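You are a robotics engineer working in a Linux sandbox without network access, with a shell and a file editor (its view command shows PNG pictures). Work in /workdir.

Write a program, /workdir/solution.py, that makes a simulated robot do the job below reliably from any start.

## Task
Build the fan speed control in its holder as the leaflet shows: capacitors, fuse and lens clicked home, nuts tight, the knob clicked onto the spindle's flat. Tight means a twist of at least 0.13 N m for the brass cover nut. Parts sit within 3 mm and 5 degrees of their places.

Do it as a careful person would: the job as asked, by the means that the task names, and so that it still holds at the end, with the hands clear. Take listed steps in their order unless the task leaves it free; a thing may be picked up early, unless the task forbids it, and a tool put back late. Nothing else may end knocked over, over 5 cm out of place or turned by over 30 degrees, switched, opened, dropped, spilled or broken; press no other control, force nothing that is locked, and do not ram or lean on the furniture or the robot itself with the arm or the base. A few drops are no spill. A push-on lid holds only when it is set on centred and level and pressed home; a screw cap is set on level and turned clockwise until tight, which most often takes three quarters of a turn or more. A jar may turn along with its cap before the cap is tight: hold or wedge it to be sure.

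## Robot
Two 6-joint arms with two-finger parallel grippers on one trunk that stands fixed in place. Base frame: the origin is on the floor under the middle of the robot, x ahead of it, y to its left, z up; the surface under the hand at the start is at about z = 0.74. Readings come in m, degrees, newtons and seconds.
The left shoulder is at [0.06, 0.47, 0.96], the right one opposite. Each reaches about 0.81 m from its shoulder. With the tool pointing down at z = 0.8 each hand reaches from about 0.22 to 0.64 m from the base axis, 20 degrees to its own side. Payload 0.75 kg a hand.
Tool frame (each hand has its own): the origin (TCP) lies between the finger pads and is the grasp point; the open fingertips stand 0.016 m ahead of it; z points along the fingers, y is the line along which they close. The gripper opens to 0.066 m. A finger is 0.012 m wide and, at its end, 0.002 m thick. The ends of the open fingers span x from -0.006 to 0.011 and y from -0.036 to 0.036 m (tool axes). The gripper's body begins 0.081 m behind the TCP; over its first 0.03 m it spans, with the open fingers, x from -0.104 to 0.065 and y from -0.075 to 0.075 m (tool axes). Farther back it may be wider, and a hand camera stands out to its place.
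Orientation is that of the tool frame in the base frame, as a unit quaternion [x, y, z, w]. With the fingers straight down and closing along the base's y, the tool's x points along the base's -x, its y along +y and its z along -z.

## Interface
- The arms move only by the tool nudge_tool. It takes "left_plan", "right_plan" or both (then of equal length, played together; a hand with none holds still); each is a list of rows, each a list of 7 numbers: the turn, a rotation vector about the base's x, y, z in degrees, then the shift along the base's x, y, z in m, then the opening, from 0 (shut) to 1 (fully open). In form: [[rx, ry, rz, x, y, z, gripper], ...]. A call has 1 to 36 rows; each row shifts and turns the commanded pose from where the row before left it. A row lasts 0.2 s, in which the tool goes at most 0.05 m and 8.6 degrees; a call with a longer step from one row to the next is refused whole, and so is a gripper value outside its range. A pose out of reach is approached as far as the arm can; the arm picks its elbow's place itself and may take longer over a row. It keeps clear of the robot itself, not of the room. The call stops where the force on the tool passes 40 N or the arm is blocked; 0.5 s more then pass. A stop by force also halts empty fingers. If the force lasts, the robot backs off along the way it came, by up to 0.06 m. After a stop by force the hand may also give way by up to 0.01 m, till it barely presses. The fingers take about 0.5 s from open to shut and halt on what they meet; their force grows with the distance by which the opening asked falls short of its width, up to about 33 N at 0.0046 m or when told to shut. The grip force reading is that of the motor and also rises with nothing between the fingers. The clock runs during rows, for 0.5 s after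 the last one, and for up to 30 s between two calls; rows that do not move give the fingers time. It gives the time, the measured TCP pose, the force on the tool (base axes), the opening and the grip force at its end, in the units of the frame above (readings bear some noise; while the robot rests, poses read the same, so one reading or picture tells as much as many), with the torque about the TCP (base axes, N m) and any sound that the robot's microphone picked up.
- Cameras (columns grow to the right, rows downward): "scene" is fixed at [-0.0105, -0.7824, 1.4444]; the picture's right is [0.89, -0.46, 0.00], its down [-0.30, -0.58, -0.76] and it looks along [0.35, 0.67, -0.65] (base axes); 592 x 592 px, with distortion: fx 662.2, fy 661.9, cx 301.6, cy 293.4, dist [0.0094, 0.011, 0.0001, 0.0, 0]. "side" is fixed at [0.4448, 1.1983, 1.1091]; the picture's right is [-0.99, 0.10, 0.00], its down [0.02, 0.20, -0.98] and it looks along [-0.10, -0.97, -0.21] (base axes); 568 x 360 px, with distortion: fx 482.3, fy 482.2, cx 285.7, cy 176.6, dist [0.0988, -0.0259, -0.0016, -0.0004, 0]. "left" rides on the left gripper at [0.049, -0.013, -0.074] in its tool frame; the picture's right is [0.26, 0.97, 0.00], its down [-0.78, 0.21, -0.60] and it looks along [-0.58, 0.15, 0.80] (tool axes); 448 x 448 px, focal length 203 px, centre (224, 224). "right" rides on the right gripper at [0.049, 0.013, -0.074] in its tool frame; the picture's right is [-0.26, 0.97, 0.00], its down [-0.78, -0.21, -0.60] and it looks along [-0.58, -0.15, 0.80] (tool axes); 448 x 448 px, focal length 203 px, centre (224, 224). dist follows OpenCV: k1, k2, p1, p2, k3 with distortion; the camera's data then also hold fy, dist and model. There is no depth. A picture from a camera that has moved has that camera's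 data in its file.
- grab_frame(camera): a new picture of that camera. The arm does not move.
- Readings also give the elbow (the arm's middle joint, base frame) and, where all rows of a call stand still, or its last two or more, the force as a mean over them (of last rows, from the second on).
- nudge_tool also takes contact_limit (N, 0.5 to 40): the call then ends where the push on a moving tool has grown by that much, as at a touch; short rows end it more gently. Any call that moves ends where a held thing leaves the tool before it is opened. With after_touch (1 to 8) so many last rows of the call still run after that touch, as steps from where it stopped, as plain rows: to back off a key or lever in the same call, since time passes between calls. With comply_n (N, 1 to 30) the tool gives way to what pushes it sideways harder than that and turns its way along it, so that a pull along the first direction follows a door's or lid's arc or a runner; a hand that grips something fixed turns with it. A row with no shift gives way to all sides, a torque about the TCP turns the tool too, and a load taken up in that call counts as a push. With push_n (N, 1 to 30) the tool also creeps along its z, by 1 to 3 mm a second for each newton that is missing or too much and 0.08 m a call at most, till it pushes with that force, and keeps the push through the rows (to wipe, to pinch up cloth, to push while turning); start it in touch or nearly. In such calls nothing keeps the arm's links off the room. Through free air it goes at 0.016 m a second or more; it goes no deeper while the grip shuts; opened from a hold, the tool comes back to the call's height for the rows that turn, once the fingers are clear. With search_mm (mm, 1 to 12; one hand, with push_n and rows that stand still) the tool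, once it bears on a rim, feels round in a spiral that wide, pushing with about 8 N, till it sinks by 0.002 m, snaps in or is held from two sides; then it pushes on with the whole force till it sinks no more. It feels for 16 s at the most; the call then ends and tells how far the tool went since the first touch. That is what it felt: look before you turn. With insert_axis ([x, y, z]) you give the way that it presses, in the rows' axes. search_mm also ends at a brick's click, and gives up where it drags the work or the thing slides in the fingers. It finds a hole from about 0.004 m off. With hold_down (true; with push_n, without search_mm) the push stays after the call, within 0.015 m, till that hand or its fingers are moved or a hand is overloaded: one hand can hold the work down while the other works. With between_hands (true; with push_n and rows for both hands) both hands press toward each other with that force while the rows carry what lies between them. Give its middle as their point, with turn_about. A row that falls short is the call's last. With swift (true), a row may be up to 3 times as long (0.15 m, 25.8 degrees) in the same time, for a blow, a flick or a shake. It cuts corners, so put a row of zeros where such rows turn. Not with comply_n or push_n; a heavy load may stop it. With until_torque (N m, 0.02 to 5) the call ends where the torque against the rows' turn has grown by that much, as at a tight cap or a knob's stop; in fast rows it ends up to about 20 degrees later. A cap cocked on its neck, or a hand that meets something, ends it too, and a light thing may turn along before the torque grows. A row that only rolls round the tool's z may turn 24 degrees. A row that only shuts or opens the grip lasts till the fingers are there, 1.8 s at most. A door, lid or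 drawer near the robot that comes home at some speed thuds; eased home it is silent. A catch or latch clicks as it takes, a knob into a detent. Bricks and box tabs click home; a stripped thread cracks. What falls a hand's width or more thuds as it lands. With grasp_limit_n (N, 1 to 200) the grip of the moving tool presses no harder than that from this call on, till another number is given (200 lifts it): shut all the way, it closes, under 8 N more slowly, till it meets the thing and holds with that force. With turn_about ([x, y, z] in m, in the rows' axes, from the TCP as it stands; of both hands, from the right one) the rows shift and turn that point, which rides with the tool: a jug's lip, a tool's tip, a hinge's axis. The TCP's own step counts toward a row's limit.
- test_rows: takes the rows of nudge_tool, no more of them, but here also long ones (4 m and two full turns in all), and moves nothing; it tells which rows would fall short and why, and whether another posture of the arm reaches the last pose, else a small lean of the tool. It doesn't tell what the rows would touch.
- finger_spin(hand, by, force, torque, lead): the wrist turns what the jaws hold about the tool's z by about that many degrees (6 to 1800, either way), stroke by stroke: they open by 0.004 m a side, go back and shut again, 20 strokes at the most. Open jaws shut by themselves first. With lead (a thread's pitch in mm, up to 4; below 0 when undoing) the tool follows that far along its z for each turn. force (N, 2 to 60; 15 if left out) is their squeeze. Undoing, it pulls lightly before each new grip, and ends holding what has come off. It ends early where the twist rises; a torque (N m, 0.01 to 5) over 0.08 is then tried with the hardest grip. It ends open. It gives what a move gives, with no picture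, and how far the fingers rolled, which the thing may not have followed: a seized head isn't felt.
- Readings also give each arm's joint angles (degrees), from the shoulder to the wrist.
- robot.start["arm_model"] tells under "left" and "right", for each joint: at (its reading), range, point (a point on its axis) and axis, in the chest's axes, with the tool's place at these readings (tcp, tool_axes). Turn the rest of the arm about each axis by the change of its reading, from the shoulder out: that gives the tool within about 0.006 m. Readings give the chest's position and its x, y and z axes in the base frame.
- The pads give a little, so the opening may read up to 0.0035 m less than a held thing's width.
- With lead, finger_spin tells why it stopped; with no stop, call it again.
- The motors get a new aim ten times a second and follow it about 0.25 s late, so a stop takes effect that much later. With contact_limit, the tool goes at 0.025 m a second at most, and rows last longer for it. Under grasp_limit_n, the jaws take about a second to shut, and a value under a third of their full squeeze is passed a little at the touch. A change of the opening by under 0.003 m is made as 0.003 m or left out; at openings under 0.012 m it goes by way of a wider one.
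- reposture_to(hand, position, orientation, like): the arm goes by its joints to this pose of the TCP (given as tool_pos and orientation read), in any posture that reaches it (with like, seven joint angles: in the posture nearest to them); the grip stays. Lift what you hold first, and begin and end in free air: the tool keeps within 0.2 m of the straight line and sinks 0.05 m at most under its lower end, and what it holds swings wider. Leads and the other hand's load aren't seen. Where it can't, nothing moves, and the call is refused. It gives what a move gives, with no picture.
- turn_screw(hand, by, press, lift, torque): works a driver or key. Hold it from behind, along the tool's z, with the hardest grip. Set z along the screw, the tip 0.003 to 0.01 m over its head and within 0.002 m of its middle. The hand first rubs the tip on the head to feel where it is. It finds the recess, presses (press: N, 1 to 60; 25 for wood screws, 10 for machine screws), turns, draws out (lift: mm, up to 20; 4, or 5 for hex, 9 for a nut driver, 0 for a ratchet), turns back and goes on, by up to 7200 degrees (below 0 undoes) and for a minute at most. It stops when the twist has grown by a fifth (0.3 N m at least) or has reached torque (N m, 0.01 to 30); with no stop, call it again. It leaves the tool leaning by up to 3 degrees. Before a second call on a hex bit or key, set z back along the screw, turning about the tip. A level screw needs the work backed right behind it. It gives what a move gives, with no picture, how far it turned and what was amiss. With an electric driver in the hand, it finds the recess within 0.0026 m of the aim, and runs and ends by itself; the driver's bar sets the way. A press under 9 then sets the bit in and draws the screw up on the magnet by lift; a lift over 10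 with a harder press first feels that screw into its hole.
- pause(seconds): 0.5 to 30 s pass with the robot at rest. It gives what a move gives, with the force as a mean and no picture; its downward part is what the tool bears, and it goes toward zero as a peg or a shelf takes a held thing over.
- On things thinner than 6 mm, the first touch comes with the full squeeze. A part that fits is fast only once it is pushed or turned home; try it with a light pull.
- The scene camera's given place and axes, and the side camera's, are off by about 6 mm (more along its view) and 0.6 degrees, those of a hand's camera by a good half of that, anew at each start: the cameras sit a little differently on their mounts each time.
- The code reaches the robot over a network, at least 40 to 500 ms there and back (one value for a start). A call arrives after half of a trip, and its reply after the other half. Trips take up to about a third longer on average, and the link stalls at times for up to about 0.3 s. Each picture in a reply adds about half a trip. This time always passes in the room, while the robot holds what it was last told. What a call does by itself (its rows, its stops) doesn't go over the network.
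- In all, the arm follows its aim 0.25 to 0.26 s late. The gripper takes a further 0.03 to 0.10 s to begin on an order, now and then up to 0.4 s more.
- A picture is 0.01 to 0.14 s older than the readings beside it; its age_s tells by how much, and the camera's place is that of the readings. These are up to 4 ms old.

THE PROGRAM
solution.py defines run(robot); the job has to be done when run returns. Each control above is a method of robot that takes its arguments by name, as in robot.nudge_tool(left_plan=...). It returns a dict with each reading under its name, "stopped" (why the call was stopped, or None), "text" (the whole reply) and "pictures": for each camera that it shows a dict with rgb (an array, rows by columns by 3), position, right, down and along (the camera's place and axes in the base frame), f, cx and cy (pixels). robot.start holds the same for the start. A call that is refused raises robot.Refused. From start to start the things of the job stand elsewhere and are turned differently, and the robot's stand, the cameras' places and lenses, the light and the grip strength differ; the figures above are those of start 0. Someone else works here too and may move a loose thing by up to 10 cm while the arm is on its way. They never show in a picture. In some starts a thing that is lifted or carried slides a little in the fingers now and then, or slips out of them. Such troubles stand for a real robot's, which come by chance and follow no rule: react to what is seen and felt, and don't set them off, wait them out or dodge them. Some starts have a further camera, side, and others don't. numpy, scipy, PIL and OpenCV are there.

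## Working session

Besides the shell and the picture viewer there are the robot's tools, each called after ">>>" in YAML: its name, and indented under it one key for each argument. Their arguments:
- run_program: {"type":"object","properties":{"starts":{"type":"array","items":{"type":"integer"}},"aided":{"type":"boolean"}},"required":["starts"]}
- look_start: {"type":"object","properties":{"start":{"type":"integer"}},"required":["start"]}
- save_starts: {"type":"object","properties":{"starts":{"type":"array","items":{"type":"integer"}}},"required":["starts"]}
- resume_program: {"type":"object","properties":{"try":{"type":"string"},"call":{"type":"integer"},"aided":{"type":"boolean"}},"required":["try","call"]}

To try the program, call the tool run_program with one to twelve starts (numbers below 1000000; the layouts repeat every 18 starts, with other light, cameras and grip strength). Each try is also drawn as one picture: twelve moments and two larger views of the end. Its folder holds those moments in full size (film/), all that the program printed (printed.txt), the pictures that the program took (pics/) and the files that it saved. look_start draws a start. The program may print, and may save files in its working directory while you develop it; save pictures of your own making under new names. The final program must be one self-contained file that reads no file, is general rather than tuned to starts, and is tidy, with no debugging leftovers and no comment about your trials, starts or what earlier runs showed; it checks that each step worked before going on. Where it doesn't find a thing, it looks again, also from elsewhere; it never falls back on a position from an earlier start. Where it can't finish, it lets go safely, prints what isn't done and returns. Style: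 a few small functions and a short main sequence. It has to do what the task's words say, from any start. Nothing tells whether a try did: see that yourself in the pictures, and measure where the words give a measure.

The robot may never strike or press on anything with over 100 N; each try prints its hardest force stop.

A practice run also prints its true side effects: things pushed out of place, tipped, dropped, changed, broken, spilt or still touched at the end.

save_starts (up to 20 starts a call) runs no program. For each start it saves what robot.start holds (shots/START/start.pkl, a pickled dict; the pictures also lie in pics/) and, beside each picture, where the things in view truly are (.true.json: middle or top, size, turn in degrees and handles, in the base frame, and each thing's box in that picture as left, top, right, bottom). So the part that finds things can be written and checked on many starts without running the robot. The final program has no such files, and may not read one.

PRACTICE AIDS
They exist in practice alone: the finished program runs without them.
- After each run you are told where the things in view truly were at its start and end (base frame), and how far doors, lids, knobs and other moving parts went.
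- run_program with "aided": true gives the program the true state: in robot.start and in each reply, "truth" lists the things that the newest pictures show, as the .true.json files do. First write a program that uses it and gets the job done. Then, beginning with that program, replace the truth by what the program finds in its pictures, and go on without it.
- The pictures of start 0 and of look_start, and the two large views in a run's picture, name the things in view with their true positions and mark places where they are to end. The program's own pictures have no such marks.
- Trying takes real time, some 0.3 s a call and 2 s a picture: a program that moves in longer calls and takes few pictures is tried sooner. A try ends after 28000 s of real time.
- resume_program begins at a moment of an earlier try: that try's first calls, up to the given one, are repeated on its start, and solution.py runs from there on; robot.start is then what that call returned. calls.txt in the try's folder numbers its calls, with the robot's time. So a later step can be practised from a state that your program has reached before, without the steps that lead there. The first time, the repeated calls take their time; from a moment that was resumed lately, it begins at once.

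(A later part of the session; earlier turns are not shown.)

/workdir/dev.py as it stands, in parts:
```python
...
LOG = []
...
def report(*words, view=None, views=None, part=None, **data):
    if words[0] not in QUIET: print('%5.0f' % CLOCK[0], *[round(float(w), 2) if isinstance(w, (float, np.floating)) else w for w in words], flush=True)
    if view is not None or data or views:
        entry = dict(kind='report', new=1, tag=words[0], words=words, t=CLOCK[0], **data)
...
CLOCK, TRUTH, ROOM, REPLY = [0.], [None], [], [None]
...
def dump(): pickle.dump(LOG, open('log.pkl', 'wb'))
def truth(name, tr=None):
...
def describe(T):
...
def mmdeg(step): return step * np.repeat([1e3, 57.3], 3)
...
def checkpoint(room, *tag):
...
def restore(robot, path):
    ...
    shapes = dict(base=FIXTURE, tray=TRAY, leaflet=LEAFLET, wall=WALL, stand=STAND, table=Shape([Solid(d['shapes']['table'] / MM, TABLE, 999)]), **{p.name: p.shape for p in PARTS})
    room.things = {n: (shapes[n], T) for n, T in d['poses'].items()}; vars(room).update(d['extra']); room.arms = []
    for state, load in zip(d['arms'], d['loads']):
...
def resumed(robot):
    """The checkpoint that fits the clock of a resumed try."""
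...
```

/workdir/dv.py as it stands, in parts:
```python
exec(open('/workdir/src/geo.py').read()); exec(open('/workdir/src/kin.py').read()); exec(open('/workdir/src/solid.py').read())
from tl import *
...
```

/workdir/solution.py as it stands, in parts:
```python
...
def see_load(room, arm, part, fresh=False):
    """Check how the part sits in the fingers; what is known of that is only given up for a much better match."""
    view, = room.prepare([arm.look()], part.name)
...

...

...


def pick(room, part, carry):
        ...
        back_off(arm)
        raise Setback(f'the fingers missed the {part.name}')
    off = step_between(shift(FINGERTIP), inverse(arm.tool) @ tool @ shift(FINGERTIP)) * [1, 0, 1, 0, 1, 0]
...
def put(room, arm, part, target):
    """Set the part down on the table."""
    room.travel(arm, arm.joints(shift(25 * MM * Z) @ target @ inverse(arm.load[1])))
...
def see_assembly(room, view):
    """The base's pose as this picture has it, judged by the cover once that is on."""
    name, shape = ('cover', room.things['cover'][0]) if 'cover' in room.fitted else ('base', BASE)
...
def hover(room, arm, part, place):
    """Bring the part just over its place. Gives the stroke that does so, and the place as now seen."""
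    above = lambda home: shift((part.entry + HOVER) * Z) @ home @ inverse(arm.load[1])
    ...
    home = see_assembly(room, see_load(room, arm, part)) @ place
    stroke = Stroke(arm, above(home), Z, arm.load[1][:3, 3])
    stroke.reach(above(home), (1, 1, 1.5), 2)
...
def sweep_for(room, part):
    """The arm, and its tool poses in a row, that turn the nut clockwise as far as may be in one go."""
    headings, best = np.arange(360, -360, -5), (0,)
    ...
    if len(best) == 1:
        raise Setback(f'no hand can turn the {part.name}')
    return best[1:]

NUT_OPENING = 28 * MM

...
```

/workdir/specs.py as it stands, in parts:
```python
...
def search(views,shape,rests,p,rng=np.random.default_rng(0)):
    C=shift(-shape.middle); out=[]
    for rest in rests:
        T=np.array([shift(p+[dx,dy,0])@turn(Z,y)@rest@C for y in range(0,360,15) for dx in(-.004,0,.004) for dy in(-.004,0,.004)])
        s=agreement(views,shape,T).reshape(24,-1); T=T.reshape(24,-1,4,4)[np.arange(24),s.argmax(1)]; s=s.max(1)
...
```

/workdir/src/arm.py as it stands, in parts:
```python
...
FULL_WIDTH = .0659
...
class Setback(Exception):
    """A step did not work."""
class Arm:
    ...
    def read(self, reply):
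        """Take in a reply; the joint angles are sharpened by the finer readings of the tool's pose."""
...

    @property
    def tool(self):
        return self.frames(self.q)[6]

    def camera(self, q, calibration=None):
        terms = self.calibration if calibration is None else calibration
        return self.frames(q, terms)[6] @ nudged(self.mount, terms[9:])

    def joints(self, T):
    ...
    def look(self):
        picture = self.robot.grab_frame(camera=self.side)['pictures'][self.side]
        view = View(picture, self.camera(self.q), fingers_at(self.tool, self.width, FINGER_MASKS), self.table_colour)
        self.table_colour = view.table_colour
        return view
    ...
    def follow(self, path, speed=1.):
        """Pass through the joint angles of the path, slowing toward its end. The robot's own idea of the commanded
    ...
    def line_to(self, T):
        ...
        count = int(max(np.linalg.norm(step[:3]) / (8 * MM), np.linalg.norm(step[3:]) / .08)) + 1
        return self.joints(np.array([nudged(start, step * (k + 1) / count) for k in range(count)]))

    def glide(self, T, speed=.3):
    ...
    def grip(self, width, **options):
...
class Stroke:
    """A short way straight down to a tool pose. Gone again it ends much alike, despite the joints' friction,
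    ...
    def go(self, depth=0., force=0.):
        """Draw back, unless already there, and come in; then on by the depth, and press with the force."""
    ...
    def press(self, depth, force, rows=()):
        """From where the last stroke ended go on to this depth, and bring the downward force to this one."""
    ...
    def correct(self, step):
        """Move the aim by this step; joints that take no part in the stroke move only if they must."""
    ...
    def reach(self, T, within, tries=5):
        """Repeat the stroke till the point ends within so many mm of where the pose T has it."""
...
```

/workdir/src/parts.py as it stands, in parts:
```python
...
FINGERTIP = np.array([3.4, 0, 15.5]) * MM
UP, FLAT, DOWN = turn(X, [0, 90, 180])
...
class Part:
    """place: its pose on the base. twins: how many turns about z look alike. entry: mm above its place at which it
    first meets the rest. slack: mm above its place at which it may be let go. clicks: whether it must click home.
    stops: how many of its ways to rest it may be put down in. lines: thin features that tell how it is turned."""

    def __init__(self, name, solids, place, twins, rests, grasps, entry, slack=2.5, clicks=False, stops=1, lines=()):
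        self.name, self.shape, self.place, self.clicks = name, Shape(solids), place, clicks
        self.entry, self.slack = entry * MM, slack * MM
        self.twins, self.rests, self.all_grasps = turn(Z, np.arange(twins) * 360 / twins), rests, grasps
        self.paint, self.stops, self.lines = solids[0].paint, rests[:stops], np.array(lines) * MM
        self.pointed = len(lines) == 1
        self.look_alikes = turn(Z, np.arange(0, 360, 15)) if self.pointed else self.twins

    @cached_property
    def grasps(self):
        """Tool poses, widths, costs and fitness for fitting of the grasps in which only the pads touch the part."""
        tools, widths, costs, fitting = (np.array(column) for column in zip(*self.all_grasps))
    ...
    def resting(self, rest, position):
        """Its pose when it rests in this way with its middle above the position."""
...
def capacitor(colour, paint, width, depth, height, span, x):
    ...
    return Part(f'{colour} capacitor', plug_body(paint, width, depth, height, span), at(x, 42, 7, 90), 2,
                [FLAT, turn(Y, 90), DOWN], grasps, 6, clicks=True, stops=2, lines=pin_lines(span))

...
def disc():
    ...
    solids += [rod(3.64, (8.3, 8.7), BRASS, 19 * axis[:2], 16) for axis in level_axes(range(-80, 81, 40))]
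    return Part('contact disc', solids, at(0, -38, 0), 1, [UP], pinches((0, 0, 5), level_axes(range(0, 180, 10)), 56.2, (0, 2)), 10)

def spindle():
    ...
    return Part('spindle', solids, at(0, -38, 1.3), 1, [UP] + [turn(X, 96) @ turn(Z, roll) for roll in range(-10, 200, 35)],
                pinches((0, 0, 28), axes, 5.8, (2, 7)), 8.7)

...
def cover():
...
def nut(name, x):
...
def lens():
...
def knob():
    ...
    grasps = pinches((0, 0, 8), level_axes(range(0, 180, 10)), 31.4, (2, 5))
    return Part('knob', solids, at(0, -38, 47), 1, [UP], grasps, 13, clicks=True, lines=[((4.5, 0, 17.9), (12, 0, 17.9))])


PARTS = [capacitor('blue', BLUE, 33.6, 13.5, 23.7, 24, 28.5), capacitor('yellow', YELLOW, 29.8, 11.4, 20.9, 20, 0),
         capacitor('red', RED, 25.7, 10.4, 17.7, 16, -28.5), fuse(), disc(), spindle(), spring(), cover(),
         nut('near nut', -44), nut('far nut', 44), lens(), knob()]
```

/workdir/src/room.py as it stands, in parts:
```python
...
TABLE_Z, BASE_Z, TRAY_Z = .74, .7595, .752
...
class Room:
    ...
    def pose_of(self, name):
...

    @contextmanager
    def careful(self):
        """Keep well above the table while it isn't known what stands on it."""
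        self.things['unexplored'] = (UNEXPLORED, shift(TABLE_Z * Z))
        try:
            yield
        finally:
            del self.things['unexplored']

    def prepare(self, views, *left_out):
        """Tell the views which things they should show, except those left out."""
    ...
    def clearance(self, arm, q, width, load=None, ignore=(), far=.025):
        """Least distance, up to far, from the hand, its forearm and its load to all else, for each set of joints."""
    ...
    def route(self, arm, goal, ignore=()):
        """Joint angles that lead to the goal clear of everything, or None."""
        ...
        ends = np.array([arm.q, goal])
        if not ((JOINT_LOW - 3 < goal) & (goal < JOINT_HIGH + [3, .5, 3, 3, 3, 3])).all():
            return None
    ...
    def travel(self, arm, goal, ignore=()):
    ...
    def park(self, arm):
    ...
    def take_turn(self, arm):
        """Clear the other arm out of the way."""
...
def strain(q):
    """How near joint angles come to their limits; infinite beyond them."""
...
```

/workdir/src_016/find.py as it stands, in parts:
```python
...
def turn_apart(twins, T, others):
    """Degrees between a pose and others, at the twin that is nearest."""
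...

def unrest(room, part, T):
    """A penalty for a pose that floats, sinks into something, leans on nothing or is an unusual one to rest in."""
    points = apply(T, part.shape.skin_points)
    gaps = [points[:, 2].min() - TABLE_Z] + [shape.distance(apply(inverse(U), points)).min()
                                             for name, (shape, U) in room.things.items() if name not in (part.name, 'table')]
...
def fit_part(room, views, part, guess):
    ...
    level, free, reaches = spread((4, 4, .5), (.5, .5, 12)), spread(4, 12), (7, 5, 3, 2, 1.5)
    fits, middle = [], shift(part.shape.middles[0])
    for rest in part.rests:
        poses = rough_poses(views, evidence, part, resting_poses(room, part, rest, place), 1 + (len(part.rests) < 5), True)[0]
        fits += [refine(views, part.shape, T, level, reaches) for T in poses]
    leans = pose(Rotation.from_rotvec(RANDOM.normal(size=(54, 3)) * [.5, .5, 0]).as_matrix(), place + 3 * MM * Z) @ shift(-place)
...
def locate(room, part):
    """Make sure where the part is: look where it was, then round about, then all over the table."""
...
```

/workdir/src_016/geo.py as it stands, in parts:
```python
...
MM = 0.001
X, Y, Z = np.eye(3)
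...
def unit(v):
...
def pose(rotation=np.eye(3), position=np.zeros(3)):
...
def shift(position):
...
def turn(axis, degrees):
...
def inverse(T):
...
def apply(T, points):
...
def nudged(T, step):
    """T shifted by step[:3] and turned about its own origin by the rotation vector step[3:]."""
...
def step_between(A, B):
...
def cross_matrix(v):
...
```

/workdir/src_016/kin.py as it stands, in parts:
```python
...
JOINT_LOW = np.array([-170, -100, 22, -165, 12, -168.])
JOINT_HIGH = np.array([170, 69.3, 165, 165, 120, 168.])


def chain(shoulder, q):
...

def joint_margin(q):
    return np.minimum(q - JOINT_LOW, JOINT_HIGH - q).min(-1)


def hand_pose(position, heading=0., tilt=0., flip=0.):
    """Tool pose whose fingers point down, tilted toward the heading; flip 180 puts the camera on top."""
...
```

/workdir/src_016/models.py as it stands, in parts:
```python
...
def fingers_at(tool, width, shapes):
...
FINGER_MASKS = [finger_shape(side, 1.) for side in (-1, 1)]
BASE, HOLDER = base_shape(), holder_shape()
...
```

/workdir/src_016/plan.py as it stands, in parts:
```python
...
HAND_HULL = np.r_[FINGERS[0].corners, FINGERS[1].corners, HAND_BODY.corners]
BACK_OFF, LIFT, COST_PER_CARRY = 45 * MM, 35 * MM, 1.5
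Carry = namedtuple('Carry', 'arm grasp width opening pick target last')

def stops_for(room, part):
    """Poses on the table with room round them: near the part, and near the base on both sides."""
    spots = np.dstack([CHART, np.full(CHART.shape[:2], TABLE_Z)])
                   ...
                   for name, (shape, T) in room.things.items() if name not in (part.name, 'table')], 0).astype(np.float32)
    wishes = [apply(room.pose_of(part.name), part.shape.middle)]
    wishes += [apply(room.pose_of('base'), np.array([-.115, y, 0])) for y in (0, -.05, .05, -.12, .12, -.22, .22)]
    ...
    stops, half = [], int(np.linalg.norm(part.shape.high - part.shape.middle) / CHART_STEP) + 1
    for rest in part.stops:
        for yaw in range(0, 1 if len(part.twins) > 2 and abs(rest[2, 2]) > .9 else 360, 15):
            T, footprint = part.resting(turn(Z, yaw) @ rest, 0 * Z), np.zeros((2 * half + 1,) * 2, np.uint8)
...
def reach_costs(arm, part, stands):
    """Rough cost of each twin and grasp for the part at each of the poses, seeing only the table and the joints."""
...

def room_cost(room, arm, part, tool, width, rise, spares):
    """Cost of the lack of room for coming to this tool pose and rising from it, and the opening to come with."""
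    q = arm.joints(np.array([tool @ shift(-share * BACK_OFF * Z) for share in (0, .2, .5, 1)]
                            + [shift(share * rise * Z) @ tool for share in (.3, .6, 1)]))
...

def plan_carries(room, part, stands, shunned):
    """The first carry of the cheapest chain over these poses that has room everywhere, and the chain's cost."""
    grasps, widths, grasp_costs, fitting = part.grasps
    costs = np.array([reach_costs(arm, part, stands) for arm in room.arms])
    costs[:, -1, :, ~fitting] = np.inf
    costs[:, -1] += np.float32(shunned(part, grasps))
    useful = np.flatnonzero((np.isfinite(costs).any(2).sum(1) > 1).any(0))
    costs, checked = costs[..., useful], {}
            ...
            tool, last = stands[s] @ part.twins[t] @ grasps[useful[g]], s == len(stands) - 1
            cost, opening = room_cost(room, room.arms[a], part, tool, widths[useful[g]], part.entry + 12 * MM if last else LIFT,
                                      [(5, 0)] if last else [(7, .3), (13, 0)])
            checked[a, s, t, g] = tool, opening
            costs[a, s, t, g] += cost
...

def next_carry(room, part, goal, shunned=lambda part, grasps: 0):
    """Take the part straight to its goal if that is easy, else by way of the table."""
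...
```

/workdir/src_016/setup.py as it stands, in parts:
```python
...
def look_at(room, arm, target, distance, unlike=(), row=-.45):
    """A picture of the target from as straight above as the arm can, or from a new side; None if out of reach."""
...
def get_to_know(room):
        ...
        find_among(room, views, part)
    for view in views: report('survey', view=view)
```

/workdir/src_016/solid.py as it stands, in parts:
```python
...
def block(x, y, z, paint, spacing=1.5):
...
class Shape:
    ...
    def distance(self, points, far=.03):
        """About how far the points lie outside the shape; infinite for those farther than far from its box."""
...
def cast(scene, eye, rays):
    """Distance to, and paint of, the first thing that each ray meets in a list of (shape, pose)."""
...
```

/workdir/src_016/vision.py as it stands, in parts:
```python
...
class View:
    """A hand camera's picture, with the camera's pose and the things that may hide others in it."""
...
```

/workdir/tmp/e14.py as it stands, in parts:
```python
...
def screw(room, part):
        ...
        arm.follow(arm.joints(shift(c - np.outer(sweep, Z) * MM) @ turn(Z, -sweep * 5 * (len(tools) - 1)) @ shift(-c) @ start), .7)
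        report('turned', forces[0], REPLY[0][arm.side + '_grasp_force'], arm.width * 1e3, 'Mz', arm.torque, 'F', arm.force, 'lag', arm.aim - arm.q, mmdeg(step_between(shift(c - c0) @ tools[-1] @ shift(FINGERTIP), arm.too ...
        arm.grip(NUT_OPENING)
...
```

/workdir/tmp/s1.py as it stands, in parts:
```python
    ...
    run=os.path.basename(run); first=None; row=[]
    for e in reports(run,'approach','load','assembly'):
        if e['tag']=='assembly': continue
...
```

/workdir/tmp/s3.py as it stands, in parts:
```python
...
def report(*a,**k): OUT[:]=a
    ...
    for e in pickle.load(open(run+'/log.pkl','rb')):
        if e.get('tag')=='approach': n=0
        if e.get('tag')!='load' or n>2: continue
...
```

```bash
cd /workdir && python - <<'EOF'
import re
def sub(path, old, new, count=1):
    s = open(path).read()
    assert old in s, (path, old)
    open(path, 'w').write(s.replace(old, new, count))

# parts
sub('src/parts.py', '''    first meets the rest. slack: mm above its place at which it may be let go. clicks: whether it must click home.
    stops: how many of its ways to rest it may be put down in. lines: thin features that tell how it is turned."""

    def __init__(self, name, solids, place, twins, rests, grasps, entry, slack=2.5, clicks=False, stops=1, lines=()):
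        self.name, self.shape, self.place, self.clicks = name, Shape(solids), place, clicks
        self.entry, self.slack = entry * MM, slack * MM
        self.twins, self.rests, self.all_grasps = turn(Z, np.arange(twins) * 360 / twins), rests, grasps
        self.paint, self.stops, self.lines = solids[0].paint, rests[:stops], np.array(lines) * MM
        self.pointed = len(lines) == 1
        self.look_alikes = turn(Z, np.arange(0, 360, 15)) if self.pointed else self.twins
''', '''    first meets the rest. slack: mm above its place at which it may be let go. clicks: whether it must click home.
    wiggle: degrees by which to feel for its key. stops: in which of its ways to rest it may be put down.
    lines: thin features that tell how it is turned."""

    def __init__(self, name, solids, place, twins, rests, grasps, entry, slack=2.5, clicks=False, wiggle=0, stops=(0,), lines=()):
        self.name, self.shape, self.place, self.clicks = name, Shape(solids), place, clicks
        self.entry, self.slack, self.wiggle, self.round = entry * MM, slack * MM, wiggle, twins > 2
        self.twins, self.rests, self.all_grasps = turn(Z, np.arange(twins) * 360 / twins), rests, grasps
        self.paint, self.stops, self.lines = solids[0].paint, [rests[k] for k in stops], np.array(lines) * MM
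        if self.round and len(solids) == 1:
            self.twins = np.r_[self.twins, self.twins @ shift(2 * self.shape.middle) @ DOWN]
        self.pointed = len(lines) == 1
        self.look_alikes = turn(Z, np.arange(0, 360, 15)) if self.pointed else self.twins
''')
sub('src/parts.py', "clicks=True, stops=2, lines", "clicks=True, stops=(0, 1), lines")
sub('src/parts.py', "56.2, (0, 2)), 10)", "56.2, (0, 2)), 10, wiggle=3)")
sub('src/parts.py', "5.8, (2, 7)), 8.7)", "5.8, (2, 7)), 8.7, stops=(1,))")
sub('src/parts.py', "13, clicks=True, lines", "13, clicks=True, wiggle=3, lines")

# plan
sub('src/plan.py', '''def stops_for(room, part):
    """Poses on the table with room round them: near the part, and near the base on both sides."""''', '''def stops_for(room, part, now, rests):
    """Poses on the table with room round them: near where the part is now, and near the base on both sides."""''')
sub('src/plan.py', "wishes = [apply(room.pose_of(part.name), part.shape.middle)]", "wishes = [apply(now, part.shape.middle)]")
sub('src/plan.py', '''    for rest in part.stops:
        for yaw in range(0, 1 if len(part.twins) > 2 and abs(rest[2, 2]) > .9 else 360, 15):''', '''    for rest in rests:
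        for yaw in range(0, 1 if part.round and abs(rest[2, 2]) > .99 else 360, 15):''')
sub('src/plan.py', '''def plan_carries(room, part, stands, shunned):
    """The first carry of the cheapest chain over these poses that has room everywhere, and the chain's cost."""
    grasps, widths, grasp_costs, fitting = part.grasps
    costs = np.array([reach_costs(arm, part, stands) for arm in room.arms])
    costs[:, -1, :, ~fitting] = np.inf
    costs[:, -1] += np.float32(shunned(part, grasps))
''', '''def grasp_costs_for(room, part):
    """What speaks against each grasp itself; those like one that has failed cost more."""
    grasps, _, costs, _ = part.grasps
    for failed in room.failed_grasps[part.name]:
        costs = costs + 1.2 * np.exp(-(turn_apart(part.twins, inverse(failed), inverse(grasps)) / 30) ** 2)
    return costs


def plan_carries(room, part, stands):
    """The first carry of the cheapest chain over these poses that has room everywhere, and the chain's cost."""
    (grasps, widths, _, fitting), grasp_costs = part.grasps, grasp_costs_for(room, part)
    costs = np.array([reach_costs(arm, part, stands) for arm in room.arms])
    costs[:, -1, :, ~fitting] = np.inf
''')
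sub('src/plan.py', '''            cost, opening = room_cost(room, room.arms[a], part, tool, widths[useful[g]], part.entry + 12 * MM if last else LIFT,
                                      [(5, 0)] if last else [(7, .3), (13, 0)])
''', '''            cost, opening = room_cost(room, room.arms[a], part, tool, widths[useful[g]], last)
''')
sub('src/plan.py', '''def room_cost(room, arm, part, tool, width, rise, spares):
    """Cost of the lack of room for coming to this tool pose and rising from it, and the opening to come with."""
''', '''def room_cost(room, arm, part, tool, width, last=False):
    """Cost of the lack of room for coming to this tool pose and rising from it, and the opening to come with."""
    rise, spares = (part.entry + 12 * MM, [(5, 0)]) if last else (lift_for(part), [(7, .4), (13, .1), (20, 0)])
''')
sub('src/plan.py', '''def stops_for(''', '''def lift_for(part):
    return max(35 * MM, part.entry + 12 * MM)


def stops_for(''')
sub('src/plan.py', "BACK_OFF, LIFT, COST_PER_CARRY = 45 * MM, 35 * MM, 1.5", "BACK_OFF, COST_PER_CARRY = 45 * MM, 1.5")
s = open('src/plan.py').read()
s = s[:s.index('def next_carry')] + '''def next_carry(room, part, goal):
    """Take the part straight to its goal if that is easy, else by way of the table; None if neither will do."""
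    now = room.pose_of(part.name)
    carry, cost = plan_carries(room, part, np.array([now, goal]))
    if cost < 2 * COST_PER_CARRY + 1.5:
        return carry
    return plan_carries(room, part, np.array([now, *stops_for(room, part, now, part.stops), goal]))[0]


def any_carry(room, part):
    """Any way to lift the part, or None. The fingers may come askew, as they turn the part when they shut."""
    now, yaws = room.pose_of(part.name), np.array([0, 12, -12, 24, -24])
    middle, (grasps, widths) = shift(apply(now, part.shape.middle)), part.grasps[:2]
    stands = middle @ turn(Z, yaws) @ inverse(middle) @ now
    costs = np.array([reach_costs(arm, part, stands) for arm in room.arms])
    costs += grasp_costs_for(room, part) + np.abs(yaws)[:, None, None] / 10
    for a, s, t, g in np.argwhere(np.isfinite(costs))[np.argsort(costs[np.isfinite(costs)])]:
        tool = stands[s] @ part.twins[t] @ grasps[g]
        cost, opening = room_cost(room, room.arms[a], part, tool, widths[g] + abs(yaws[s]) / 6 * MM)
        if np.isfinite(cost):
            return Carry(room.arms[a], grasps[g], widths[g], opening, tool, None, False)
    return None


def free_stop(room, arm, part):
    """A pose on the table, or just over it, at which the arm can let go of the part as it holds it."""
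    now = arm.tool @ arm.load[1]
    options = []
    for rests, extra in ((part.stops + part.rests[1:], 0), ([pose(now[:3, :3])], 3)):
        targets = (np.array(stops_for(room, part, now, rests))[:, None] @ part.twins).reshape(-1, 4, 4)
        tools = targets @ inverse(arm.load[1])
        lowest = (tools[:, 2, :3] @ HAND_HULL.T).min(1) + tools[:, 2, 3] - np.abs(tools[:, 2, 1]) * (arm.width / 2 + 4 * MM)
        drops = (TABLE_Z + MM - lowest).clip(0)
        costs = extra + strain(arm.joints(tools)) + 400 * drops + np.linalg.norm(step_between(arm.tool, tools), axis=1) / 3
        options += [(cost, shift(drop * Z) @ target) for cost, drop, target in zip(costs, drops, targets) if cost < 12]
    for _, target in sorted(options, key=lambda option: option[0]):
        tool = target @ inverse(arm.load[1])
        if np.isfinite(room_cost(room, arm, part, tool, arm.width)[0]):
            return target
    raise Setback(f'there is no room to set the {part.name} down')
'''
open('src/plan.py', 'w').write(s)

# find
sub('src/find.py', '''    points = apply(T, part.shape.skin_points)
    gaps = [points[:, 2].min() - TABLE_Z]''', '''    if off_place(room, part, T)[0] < 4 * MM:
        return 0
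    points = apply(T, part.shape.skin_points)
    gaps = [points[:, 2].min() - TABLE_Z]''')
sub('src/find.py', '''def unrest(''', '''def off_place(room, part, T):
    """How far this pose of the part is from its place: to the side and upward in m, and turned in degrees."""
    home = room.pose_of('base') @ part.place
    way = apply(T, part.shape.middle) - apply(home, part.shape.middle)
    tilt = np.degrees(np.arccos(np.clip((part.twins[:, 2, 2] * T[2, 2]).max(), -1, 1)))
    return np.linalg.norm(way[:2]), way[2], tilt if part.round else turn_apart(part.twins, T, home)


def unrest(''')
sub('src/find.py', '''    fits, middle = [], shift(part.shape.middles[0])
''', '''    fits, middle = [], shift(part.shape.middles[0])
    if off_place(room, part, guess)[0] < 4 * MM:
        fits.append(refine(views, part.shape, guess, free, reaches))
''')
# arm
sub('src/arm.py', '''        picture = self.robot.grab_frame(camera=self.side)['pictures'][self.side]
        view = View(picture, self.camera(self.q), fingers_at(self.tool, self.width, FINGER_MASKS), self.table_colour)
''', '''        reply = self.robot.grab_frame(camera=self.side)
        self.heard += reply.get('heard', '')
        fingers = fingers_at(self.tool, self.width, FINGER_MASKS)
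        view = View(reply['pictures'][self.side], self.camera(self.q), fingers, self.table_colour)
''')
EOF
cat > src/work.py <<'EOF'


# ---------------------------------------------------------------- picking up and putting down

def see_load(room, arm, part, fresh=False):
    """Check how the part sits in the fingers; what is known of that is only given up for a much better match."""
    view, = room.prepare([arm.look()], part.name)
    tool = arm.tool
    held, pinch = tool @ arm.load[1], apply(tool, FINGERTIP)
    across = unit(np.cross(tool[:3, 1], pinch - view.camera[:3, 3]))
    frame = pose(np.c_[across, tool[:3, 1], np.cross(across, tool[:3, 1])])

    def fit(lean, freedom, reaches):
        T = shift(pinch) @ turn(tool[:3, 1], lean) @ shift(-pinch) @ held
        lever = np.block([[np.eye(3), -cross_matrix(pinch - T[:3, 3])], [np.zeros((3, 3)), np.eye(3)]])
        return refine([view], part.shape, T, lever.T @ spread(*freedom, frame) @ lever, reaches)

    kept = fit(0, (.01, .01), (1.5,))
    shifted = fit(0, ((2, .3, .01), (.5, .01, .5)), (12, 8, 5, 3, 2, 1.5))
    turned = max((fit(lean, ((1, .3, .02), (.5, 8, .5)), (9, 6, 4, 2, 1.5)) for lean in (0, 14, -14, 30, -30)),
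                 key=lambda fit: fit.share)
    best = shifted if shifted.share > kept.share + (0 if fresh else .1) else kept
    best = turned if turned.share > max(kept.share, shifted.share) + .2 else best
    report('load', part.name, [f is best for f in (kept, shifted, turned)].index(True), np.array([f.share for f in (kept, shifted, turned)]), mmdeg(step_between(arm.load[1], inverse(tool) @ best.pose)), views=[view], part=part, T=best.pose, held=held)
    if best.share < .2:
        raise Setback(f'the {part.name} does not show in the fingers as it should')
    arm.load = (part.shape, inverse(tool) @ best.pose)
    if turn_apart(np.eye(4)[None], held, best.pose) > 7:
        raise Setback(f'the {part.name} has turned in the fingers')
    return view


def approach(room, part, carry):
    """Bring the open hand before the part; gives the tool pose to grip it at, as now seen."""
    arm, before = carry.arm, room.pose_of(part.name)
    room.take_turn(arm)
    arm.opening = max(carry.opening, .045)
    room.travel(arm, arm.joints(carry.pick @ shift(-BACK_OFF * Z)))
    views = room.prepare([arm.look()], part.name)
    fit = refine(views, part.shape, before, spread((1.5, 1.5, .3), (.1, .1, 2)), (7, 5, 3, 2, 1.5))
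    report('approach', part.name, fit.share, mmdeg(step_between(before, fit.pose)), views=views, part=part, T=fit.pose)
    if fit.share < .3:
        raise Setback(f'the {part.name} is not where it was')
    return fit.pose @ inverse(before) @ carry.pick


def pick(room, part, carry, tool):
    arm, arm.opening = carry.arm, carry.opening
    Stroke(arm, tool, FINGERTIP).reach(tool, (1.1, 1.1, 1.6))
    arm.grip(0)
    report('gripped', arm.width * 1e3, carry.width * 1e3)
    if abs(arm.width - carry.width + MM) > 3 * MM:
        arm.grip(carry.opening)
        raise Setback(f'the fingers missed the {part.name}')
    off = step_between(shift(FINGERTIP), inverse(arm.tool) @ tool @ shift(FINGERTIP)) * [1, 0, 1, 0, 1, 0]
    arm.load, arm.heard = (part.shape, nudged(shift(FINGERTIP), off) @ inverse(carry.grasp @ shift(FINGERTIP))), ''
    del room.things[part.name]
    arm.glide(shift(lift_for(part) * Z) @ arm.tool, .2)
    see_load(room, arm, part, fresh=True)


def let_go(room, arm, part):
    room.things[part.name] = (part.shape, arm.tool @ arm.load[1])
    arm.load = None
    arm.grip(arm.width + 6.5 * MM)
    arm.glide(arm.tool @ shift(-BACK_OFF * Z), .25)


def put(room, arm, part, target):
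    """Set the part down on the table."""
    room.travel(arm, arm.joints(shift(25 * MM * Z) @ target @ inverse(arm.load[1])))
    tool = shift(3 * MM * Z) @ target @ inverse(arm.load[1])
    stroke = Stroke(arm, tool, apply(arm.load[1], part.shape.middle))
    stroke.reach(tool, 2, 2)
    stroke.go(3.5 * MM)
    report('put', mmdeg(step_between(target, arm.tool @ arm.load[1])))
    let_go(room, arm, part)


def free_hand(room, arm):
    """After a setback: rise from whatever is near, and set down what the hand still holds."""
    part = next((part for part in PARTS if arm.load and part.shape is arm.load[0]), None)
    if part and arm.width < 2.5 * MM:
        room.things[part.name] = (part.shape, part.resting(part.rests[0], np.r_[apply(arm.tool, FINGERTIP)[:2], TABLE_Z]))
        part = arm.load = None
    if not part and arm.opening == 0:
        arm.grip(arm.width + 10 * MM)
    if room.clearance(arm, arm.q, arm.width, arm.load)[0] < 8 * MM:
        arm.glide(shift(lift_for(part or PARTS[0]) * Z) @ arm.tool, .2)
    if part:
        put(room, arm, part, free_stop(room, arm, part))


def loose_beside(room, part, within):
    """The other loose parts that come this near the part, nearest first."""
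    points = apply(room.pose_of(part.name), part.shape.skin_points)
    gaps = {other: other.shape.distance(apply(inverse(room.pose_of(other.name)), points)).min() for other in PARTS
            if other is not part and other.name in room.things.keys() - room.fitted}
    return sorted((other for other in gaps if gaps[other] < within), key=gaps.get)


def lying_on(room, part):
    return [other for other in loose_beside(room, part, 5 * MM) if np.isfinite(
        cast([room.things[part.name]], apply(room.pose_of(other.name), other.shape.middle), -Z[None])[0][0])]


def make_room(room, part):
    """Move what lies on the part to a free spot; else the part itself, else what lies beside it."""
    for other in lying_on(room, part) or [part, *loose_beside(room, part, 25 * MM)]:
        if other is not part:
            locate(room, other)
        carry = any_carry(room, other)
        if carry:
            report('aside', other.name, carry.arm.side, carry.width * 1e3, describe(carry.pick))
            tool = approach(room, other, carry)
            with room.trying(other, carry.grasp):
                pick(room, other, carry, tool)
            return put(room, carry.arm, other, free_stop(room, carry.arm, other))
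    raise Setback(f'no hand gets at the {part.name}')


# ---------------------------------------------------------------- fitting

HOVER = 2.5 * MM


def see_assembly(room, view):
    """The base's pose as this picture has it, judged by the cover once that is on."""
    name, shape = ('cover', room.things['cover'][0]) if 'cover' in room.fitted else ('base', BASE)
    others = [thing for key, thing in room.things.items() if key != name]
    loads = [(arm.load[0], arm.tool @ arm.load[1]) for arm in room.arms if arm.load]
    view.expect(others + loads + [(HOLDER, room.pose_of('base'))])
    fit = refine([view], shape, room.pose_of(name), spread((1.2, 1.2, .2), (.05, .05, .4)), (6, 4, 3, 2, 1.5))
    report('assembly', fit.share, mmdeg(step_between(room.pose_of(name), fit.pose)), views=[view], shape=name, T=fit.pose)
    return fit.pose if fit.share > .3 else room.pose_of(name)


def hover(room, arm, part, place):
    """Bring the part just over its place. Gives the stroke that does so, and the place as now seen."""
    above = lambda home: shift((part.entry + HOVER) * Z) @ home @ inverse(arm.load[1])
    room.travel(arm, arm.joints(shift(2 * Stroke.LENGTH * Z) @ above(room.pose_of('base') @ place)))
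    home = see_assembly(room, see_load(room, arm, part)) @ place
    stroke = Stroke(arm, above(home), apply(inverse(arm.tool), apply(arm.tool @ arm.load[1], 0 * Z)))
    stroke.reach(above(home), (.7, .7, 1.2), 3)
    missed = stroke.miss(above(home))
    home = see_assembly(room, see_load(room, arm, part)) @ place
    stroke.correct(stroke.miss(above(home)) - missed)
    return stroke, home


def feelers(part):
    """Steps aside from the place, and turns, at which to feel for it: first none, then a widening spiral."""
    radii, count = np.r_[[0] * 4, np.linspace(.6, 3, 21)], np.arange(25)
    return np.c_[radii[:, None] * MM * turn(Z, 137.5 * count)[:, :3, 0], np.zeros((25, 2)),
                 np.radians(part.wiggle) * (count % 3 - 1) * (radii > 0)]


def push_in(part, stroke, height, rim, aimed):
    """Follow the part down while it gives way, then press it. True if it is home."""
    arm, bottom = stroke.arm, part.entry + HOVER
    while stroke.depth < bottom and height() < rim + HOVER - stroke.depth + 1.5 * MM and not arm.clicked:
        stroke.press(min(stroke.depth + max(2.5 * MM, part.entry / 6), bottom), 2.5)
        report('lowered', stroke.depth * 1e3, height() * 1e3, arm.force)
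    for force in (8, 15, 19, 23, 27) if part.clicks else (5,):
        entered = height() < rim - 2 * MM
        if arm.clicked or not (entered or aimed and force <= 15):
            break
        stroke.press(stroke.depth, force)
        report('press', force, height() * 1e3, arm.force)
    low = height() < part.slack + rim - part.entry
    if low or entered or aimed:
        stroke.press(stroke.depth, 0)
    return arm.clicked if part.clicks else low


def seat(room, arm, part, place):
    """Feel for the part's place with light strokes, and push it home there."""
    stroke, home = hover(room, arm, part, place)
    height = lambda: (arm.tool @ arm.load[1])[2, 3] - home[2, 3]
    steps, landings, sunk = feelers(part), [part.entry], 0
    for step, following in zip(steps, steps[1:]):
        stroke.go(HOVER + 2.5 * MM, 2.5)
        miss = stroke.miss(nudged(home, step) @ inverse(arm.load[1])) * [1, 1, 0, 0, 0, 1]
        report('peck', step[:2] * 1e3, mmdeg(step_between(home, arm.tool @ arm.load[1])), arm.force)
        landings.append(height())
        rim = max(part.entry, np.percentile(landings, 70, method='lower'))
        if push_in(part, stroke, height, rim, np.linalg.norm(miss[:2]) < 1.3 * MM):
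            return
        sunk += height() < rim - part.entry / 2
        if sunk == 3:
            break
        stroke.correct(.5 * miss + following - step)
    if part.clicks or sunk < 3:
        raise Setback(f'the {part.name} does not go home')


def in_place(room, part):
    aside, above, turned = off_place(room, part, room.pose_of(part.name))
    report('off', part.name, aside * 1e3, above * 1e3, turned)
    return aside < 2.5 * MM and above < (part.slack if part in NUTS else 2.5 * MM) and turned < 4.5


def see_placed(room, arm, part):
    """Measure the part against the assembly, from two sides."""
    home, views = room.pose_of('base') @ part.place, [arm.look()]
    arm.opening = FULL_WIDTH
    views += filter(None, [look_at(room, arm, apply(home, part.shape.middle), .125 + part.shape.radii.max() * .8, views, -.3)])
    for view in views:
        view.camera = room.pose_of('base') @ inverse(see_assembly(room, view)) @ view.camera
    room.prepare(views, part.name)
    fits = [refine(views, part.shape, shift(share * part.entry * Z) @ home, spread(2, 3), (7, 5, 3, 2, 1.5)) for share in (0, .4, 1)]
    best = max(fits, key=lambda fit: fit.share)
    report('placed', part.name, np.array([f.share for f in fits]), mmdeg(step_between(home, best.pose)), truth_of(part, home), views=views, part=part, T=best.pose)
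    if best.share < .33:
        raise Setback(f'the {part.name} does not show in its place')
    room.things[part.name] = (part.shape, best.pose)


# ---------------------------------------------------------------- turning the nuts

NUT_OPENING, FIRM_TWIST = 28 * MM, .16


def sweep_for(room, part):
    """The arm, and its tool poses in a row, that turn the nut clockwise as far as may be in one go."""
    headings, best = np.arange(360, -360, -5), (0,)
    centre = apply(room.pose_of(part.name), 18 * MM * Z)
    for arm, tilt, flip in product(room.arms, (0, 15, 25, 35, 45, 55), (0, 180)):
        tools = hand_pose(centre, headings, tilt, flip) @ shift(4 * MM * Z - FINGERTIP)
        q = arm.joints(tools)
        good = (strain(q) < .9) & np.r_[True, np.abs(np.diff(q, axis=0)).max(1) < 12]
        if good.any():
            good[good] = room.clearance(arm, q[good], NUT_OPENING, ignore=[part.name], far=5 * MM) > 3 * MM
        for run in np.split(np.arange(len(q)), np.flatnonzero(~good)):
            run = run[1:][max(0, len(run) - 31) // 2:][:30]
            best = max(best, (len(run) - tilt / 8, arm, tools[run]), key=lambda option: option[0])
    if len(best) == 1:
        raise Setback(f'no hand can turn the {part.name}')
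    return best[1:]


def see_nut(room, arm, part):
    """Where the nut's foot is now."""
    views = room.prepare([arm.look()], part.name)
    fit = refine(views, part.shape, room.pose_of(part.name), spread(1, .1), (4, 3, 2, 1.5))
    report('nut', fit.share, off_place(room, part, fit.pose)[1] * 1e3, truth_of(part, fit.pose), views=views, part=part, T=fit.pose)
    if fit.share < .33:
        raise Setback(f'the {part.name} does not show on its stud')
    room.things[part.name] = (part.shape, shift(fit.pose[:3, 3]))
    return fit.pose[:3, 3]


def tighten(room, part):
    """Turn the nut, stroke by stroke, till it is down and the hardest grip slips on it against a firm twist."""
    foot = room.pose_of(part.name)[:3, 3]
    room.things[part.name] = (part.shape, shift(foot))
    arm, tools = sweep_for(room, part)
    report('sweep', arm.side, len(tools) * 5, describe(tools[0]), describe(tools[-1]))
    room.take_turn(arm)
    arm.opening = NUT_OPENING
    room.travel(arm, arm.joints(tools[0] @ shift(-BACK_OFF * Z)))
    tools, foot = shift(-foot) @ tools, see_nut(room, arm, part)
    Stroke(arm, shift(foot) @ tools[0], FINGERTIP).reach(shift(foot) @ tools[0], (1.1, 1.1, 1.6))
    angles, heights, twists = -5. * np.arange(len(tools)), [], []
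    per_turn = int(360 / -angles[-1]) + 1
    for _ in range(14 * per_turn):
        arm.grip(0)
        arm.follow(arm.joints(shift(foot + np.outer(angles, Z) * MM / 150) @ turn(Z, angles) @ shift(-foot) @ arm.tool), .7)
        twists.append(arm.torque[2])
        report('turned', REPLY[0][arm.side + '_grasp_force'], arm.width * 1e3, 'M', arm.torque, 'F', arm.force)
        arm.grip(NUT_OPENING)
        arm.follow(arm.joints(shift(foot) @ tools[::-1]))
        foot = see_nut(room, arm, part)
        heights.append(off_place(room, part, shift(foot))[1])
        stalled = lambda strokes: len(heights) > strokes and heights[-1] > heights[-1 - strokes] - .7 * MM
        if stalled(3 * per_turn) or stalled(per_turn) and np.median(twists[-4:]) > FIRM_TWIST and heights[-1] < 2 * MM:
            break
    arm.glide(arm.tool @ shift(-BACK_OFF * Z), .25)
    if heights[-1] > 2 * MM:
        raise Setback(f'the {part.name} does not run down its stud')


# ---------------------------------------------------------------- the job

def carry_on(room, part):
    """Take the part one carry nearer its place; True once it sits there."""
    locate(room, part)
    if not part.clicks and in_place(room, part):
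        return True
    carry = None if lying_on(room, part) else next_carry(room, part, room.pose_of('base') @ part.place)
    if carry is None:
        make_room(room, part)
        return False
    report('carry', part.name, carry.arm.side, carry.width * 1e3, describe(carry.pick), describe(carry.target @ carry.grasp), carry.last)
    arm, tool = carry.arm, approach(room, part, carry)
    with room.trying(part, carry.grasp):
        pick(room, part, carry, tool)
        if not carry.last:
            put(room, arm, part, carry.target)
            return False
        try:
            seat(room, arm, part, inverse(room.pose_of('base')) @ carry.target)
        except Setback:
            if not arm.clicked:
                raise
        let_go(room, arm, part)
        if not part.clicks:
            see_placed(room, arm, part)
            if not in_place(room, part):
                raise Setback(f'the {part.name} does not sit right')
    return True


def install(room, part):
    """Keep at the part till it is fitted; after a setback, free the hands and begin anew."""
    for _ in range(12):
        try:
            for arm in room.arms:
                free_hand(room, arm)
            if carry_on(room, part):
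                if part in NUTS:
                    checkpoint(room, 'on', part.name)
                    tighten(room, part)
                room.fitted.add(part.name)
                room.things[part.name] = (part.shape, room.pose_of('base') @ part.place)
                return
        except Setback as setback:
            print(f'Setback: {setback}.')
            report('SETBACK', str(setback))
    raise Setback(f'the {part.name} could not be fitted')
EOF
grep -n "nut(" src/parts.py
```

```text
119:def nut(name, x):
140:         nut('near nut', -44), nut('far nut', 44), lens(), knob()]
```

```bash
cd /workdir && cat > ed.py <<'EOF'
def sub(path, old, new, count=1):
    s = open(path).read()
    assert old in s, (path, old)
    open(path, 'w').write(s.replace(old, new, count))
EOF
python - <<'EOF'
from ed import sub
sub('src/parts.py', '''PARTS = [capacitor''', '''NUTS = [nut('near nut', -44), nut('far nut', 44)]
PARTS = [capacitor''')
sub('src/parts.py', '''cover(),
         nut('near nut', -44), nut('far nut', 44), lens(), knob()]''', '''cover(),
         *NUTS, lens(), knob()]''')
sub('src/arm.py', '''    @property
    def load_swings(self):''', '''    @property
    def clicked(self):
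        """Whether something has snapped home since the last grasp."""
        return 'snap' in self.heard

    @property
    def load_swings(self):''')
sub('src/arm.py', '''        return self.joints(np.array([nudged(start, step * (k + 1) / count) for k in range(count)]))''',
'''        return self.joints(np.array([nudged(start, step * (k + 1) / count) for k in range(count)])).clip(*JOINT_STOPS)''')
sub('src/kin.py', '''JOINT_HIGH = np.array([170, 69.3, 165, 165, 120, 168.])
''', '''JOINT_HIGH = np.array([170, 69.3, 165, 165, 120, 168.])
JOINT_STOPS = JOINT_LOW - 3, JOINT_HIGH + [3, .5, 3, 3, 3, 3]
''')
sub('src/kin.py', '''def joint_margin(q):
    return np.minimum(q - JOINT_LOW, JOINT_HIGH - q).min(-1)


''', '')
sub('src/room.py', '''        if not ((JOINT_LOW - 3 < goal) & (goal < JOINT_HIGH + [3, .5, 3, 3, 3, 3])).all():''', '''        if (goal != goal.clip(*JOINT_STOPS)).any():''')
sub('src/room.py', '''    def prepare(self''', '''    @contextmanager
    def trying(self, part, grasp):
        """Remember the grasp if what is done with it fails."""
        try:
            yield
        except Setback:
            self.failed_grasps[part.name].append(grasp)
            raise

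    def prepare(self''')
sub('src/plan.py', '''        if np.isfinite(room_cost(room, arm, part, tool, arm.width)[0]):
            return target''', '''        if (np.isfinite(room_cost(room, arm, part, tool, arm.width)[0])
                and room.route(arm, arm.joints(shift(25 * MM * Z) @ tool)) is not None):
            return target''')
sub('src/work.py', "apply(inverse(arm.tool), apply(arm.tool @ arm.load[1], 0 * Z)))", "arm.load[1][:3, 3])")
sub('src/work.py', "NUT_OPENING, FIRM_TWIST = 28 * MM, .16", "NUT_OPENING = 28 * MM")
sub('src/work.py', '''        stalled = lambda strokes: len(heights) > strokes and heights[-1] > heights[-1 - strokes] - .7 * MM
        if stalled(3 * per_turn) or stalled(per_turn) and np.median(twists[-4:]) > FIRM_TWIST and heights[-1] < 2 * MM:
            break
''', '''        strokes = per_turn * (2 if np.median(twists[-4:]) > np.median(twists[:5]) + .08 else 4)
        if len(heights) > strokes and heights[-1] > heights[-1 - strokes] - .7 * MM:
            break
''')
s = open('src/work.py').read()
s = s[:s.index('# ---------------------------------------------------------------- the job')].rstrip() + '\n'
open('src/work.py', 'w').write(s)
open('src/main.py', 'w').write('''

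# ---------------------------------------------------------------- the job

def deliver(room, part, carry):
    """Seat the held part, let go of it and make sure that it sits right."""
    try:
        seat(room, carry.arm, part, inverse(room.pose_of('base')) @ carry.target)
    except Setback:
        if not (part.clicks and carry.arm.clicked):
            raise
    if part.clicks:
        room.fitted.add(part.name)
    let_go(room, carry.arm, part)
    if not part.clicks:
        see_placed(room, carry.arm, part)
        if not in_place(room, part):
            raise Setback(f'the {part.name} does not sit right')


def carry_on(room, part):
    """Take the part one carry nearer its place; True once it sits there."""
    locate(room, part)
    if not part.clicks and in_place(room, part):
        return True
    carry = None if lying_on(room, part) else next_carry(room, part, room.pose_of('base') @ part.place)
    if carry is None:
        make_room(room, part)
        return False
    report('carry', part.name, carry.arm.side, carry.width * 1e3, describe(carry.pick), describe(carry.target @ carry.grasp), carry.last)
    tool = approach(room, part, carry)
    with room.trying(part, carry.grasp):
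        pick(room, part, carry, tool)
        if carry.last:
            deliver(room, part, carry)
        else:
            put(room, carry.arm, part, carry.target)
    return carry.last


def install(room, part):
    """One go at fitting the part; True once it is fitted."""
    if part.name not in room.fitted and not carry_on(room, part):
        return False
    if part in NUTS:
        checkpoint(room, 'on', part.name)
        tighten(room, part)
    room.fitted.add(part.name)
    room.things[part.name] = (part.shape, room.pose_of('base') @ part.place)
    return True


def keep_at(room, step, *what):
    """Repeat the step till it is through; after a setback free the hands and begin anew."""
    for _ in range(12):
        try:
            for arm in room.arms:
                free_hand(room, arm)
            if step(room, *what):
                return True
        except Setback as setback:
            print(f'Setback: {setback}.')
            report('SETBACK', str(setback))
            checkpoint(room, 'setback')
    return False


def withdraw(room):
    for arm in room.arms:
        free_hand(room, arm)
        room.park(arm)
    return True


def run(robot):
    room = Room(robot)
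    if keep_at(room, get_to_know):
        checkpoint(room, 'known')
        for part in PARTS:
            if not keep_at(room, install, part):
                break
            checkpoint(room, 'done', part.name)
    keep_at(room, withdraw)
    missing = [part.name for part in PARTS if part.name not in room.fitted]
    print(f'Not fitted: {", ".join(missing)}.' if missing else 'The fan speed control is built.')
''')
sub('src/setup.py', '''    for view in views: report('survey', view=view)''', '''    for view in views: report('survey', view=view)
    return True''')
EOF
echo "geo kin solid vision models parts arm room setup plan find work main" > order
cat >> dev.py <<'EOF'
TN={'blue capacitor':'blue film','yellow capacitor':'yellow film','red capacitor':'red film','contact disc':'disc','cover':'cream','near nut':'nut','far nut':'nut'}
def truth_of(part, T):
    t = min(truth(TN.get(part.name, part.name)), key=lambda t: np.linalg.norm(t['centre'] - T[:3, 3]), default=None)
    return t and (t['centre'], t['yaw'], t['tilt'])
_run, _Room = run, Room
def run(robot):
    global Room, get_to_know
    t0 = time.time(); got = resumed(robot)
    if got: Room, get_to_know = (lambda robot: got[0]), (lambda room: True)
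    try: _run(robot)
    except Exception: traceback.print_exc(file=__import__('sys').stdout)
    finally:
        dump(); print('real', time.time() - t0, 'cpu', time.process_time())
    for e in LOG:
        if e.get('tag') == 'SETBACK': print(e['t'], e['words'])
    print(' ' * 2500)
EOF
python - <<'EOF'
from ed import sub
sub('dev.py', "    if view is not None or data or views:", "    if view is not None or data or views or words[0] == 'SETBACK':")
sub('dev.py', "vars(room).update(d['extra']);", "room.failed_grasps = {p.name: [] for p in PARTS}; vars(room).update(d['extra']);")
EOF
./mk dev.py; cat ds.py | head -20; grep -h "CK.*known" runs/016*/printed.txt; ls runs/016*/ck*.pkl | tr '\n' ' ' | cut -c1-600
```

```text
1969 solution.py
from d2 import *
RUNS={int(r.split('start')[1]):r.split('/')[-1] for r in glob.glob('/workdir/runs/010_start*')+glob.glob('/workdir/runs/009_start*')}
_C={}
def log(run):
    if run not in _C: _C[run]=pickle.load(open(f'/workdir/runs/{run}/log.pkl','rb'))
    return _C[run]
def mkview(e):
    D=shift([0,0,.0025*(e.get('new') is None)]); v=View(e['pic'],D@e['camera'],fingers_at(D@e['hand']['tool'],e['hand']['width'],FINGER_MASKS),e['colour']); v.e=e; return v
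def reps(run,tag): return [e for e in log(run) if e['kind']=='report' and e['tag']==tag]
def truths(k): return __import__('json').load(open(f'/workdir/shots/{k%18}/pics/000_scene.true.json'))['things']
def toworld(k):
    B=reps(RUNS[k],'calibration')[-1]['base']; c=[t for t in truths(k) if 'control base' in t['name']][0]['centre']
    return B@shift([-c[0],-c[1],-B[2,3]])
def closeups(k,name):
    out={}
    for e in reps(RUNS[k],'close'):
        if name in e['words'][1]: out.setdefault(tuple(e['thing']['centre']),[]).append(e)
    return [(apply(toworld(k),np.array(c)),es[0]['thing'],[mkview(e) for e in es]) for c,es in out.items()]
def crop(v,p,r,s,scene=(),g=.7):
    c=np.clip(v.project(p).round().astype(int),r,448-r); return ov(v,scene,(c[0]-r,c[1]-r,c[0]+r,c[1]+r),s,g)
  191 CK 79 known
  164 CK 79 known
  171 CK 84 known
  192 CK 80 known
  174 CK 78 known
  184 CK 79 known
  155 CK 79 known
  170 CK 80 known
runs/016_start0/ck79.pkl runs/016_start1/ck131.pkl runs/016_start1/ck153.pkl runs/016_start1/ck175.pkl runs/016_start1/ck203.pkl runs/016_start1/ck219.pkl runs/016_start1/ck269.pkl runs/016_start1/ck281.pkl runs/016_start1/ck333.pkl runs/016_start1/ck355.pkl runs/016_start1/ck377.pkl runs/016_start1/ck405.pkl runs/016_start1/ck79.pkl runs/016_start12/ck137.pkl runs/016_start12/ck149.pkl runs/016_start12/ck176.pkl runs/016_start12/ck188.pkl runs/016_start12/ck215.pkl runs/016_start12/ck226.pkl runs/016_start12/ck84.pkl runs/016_start2/ck108.pkl runs/016_start2/ck120.pkl runs/016_start2/ck147.pk
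```

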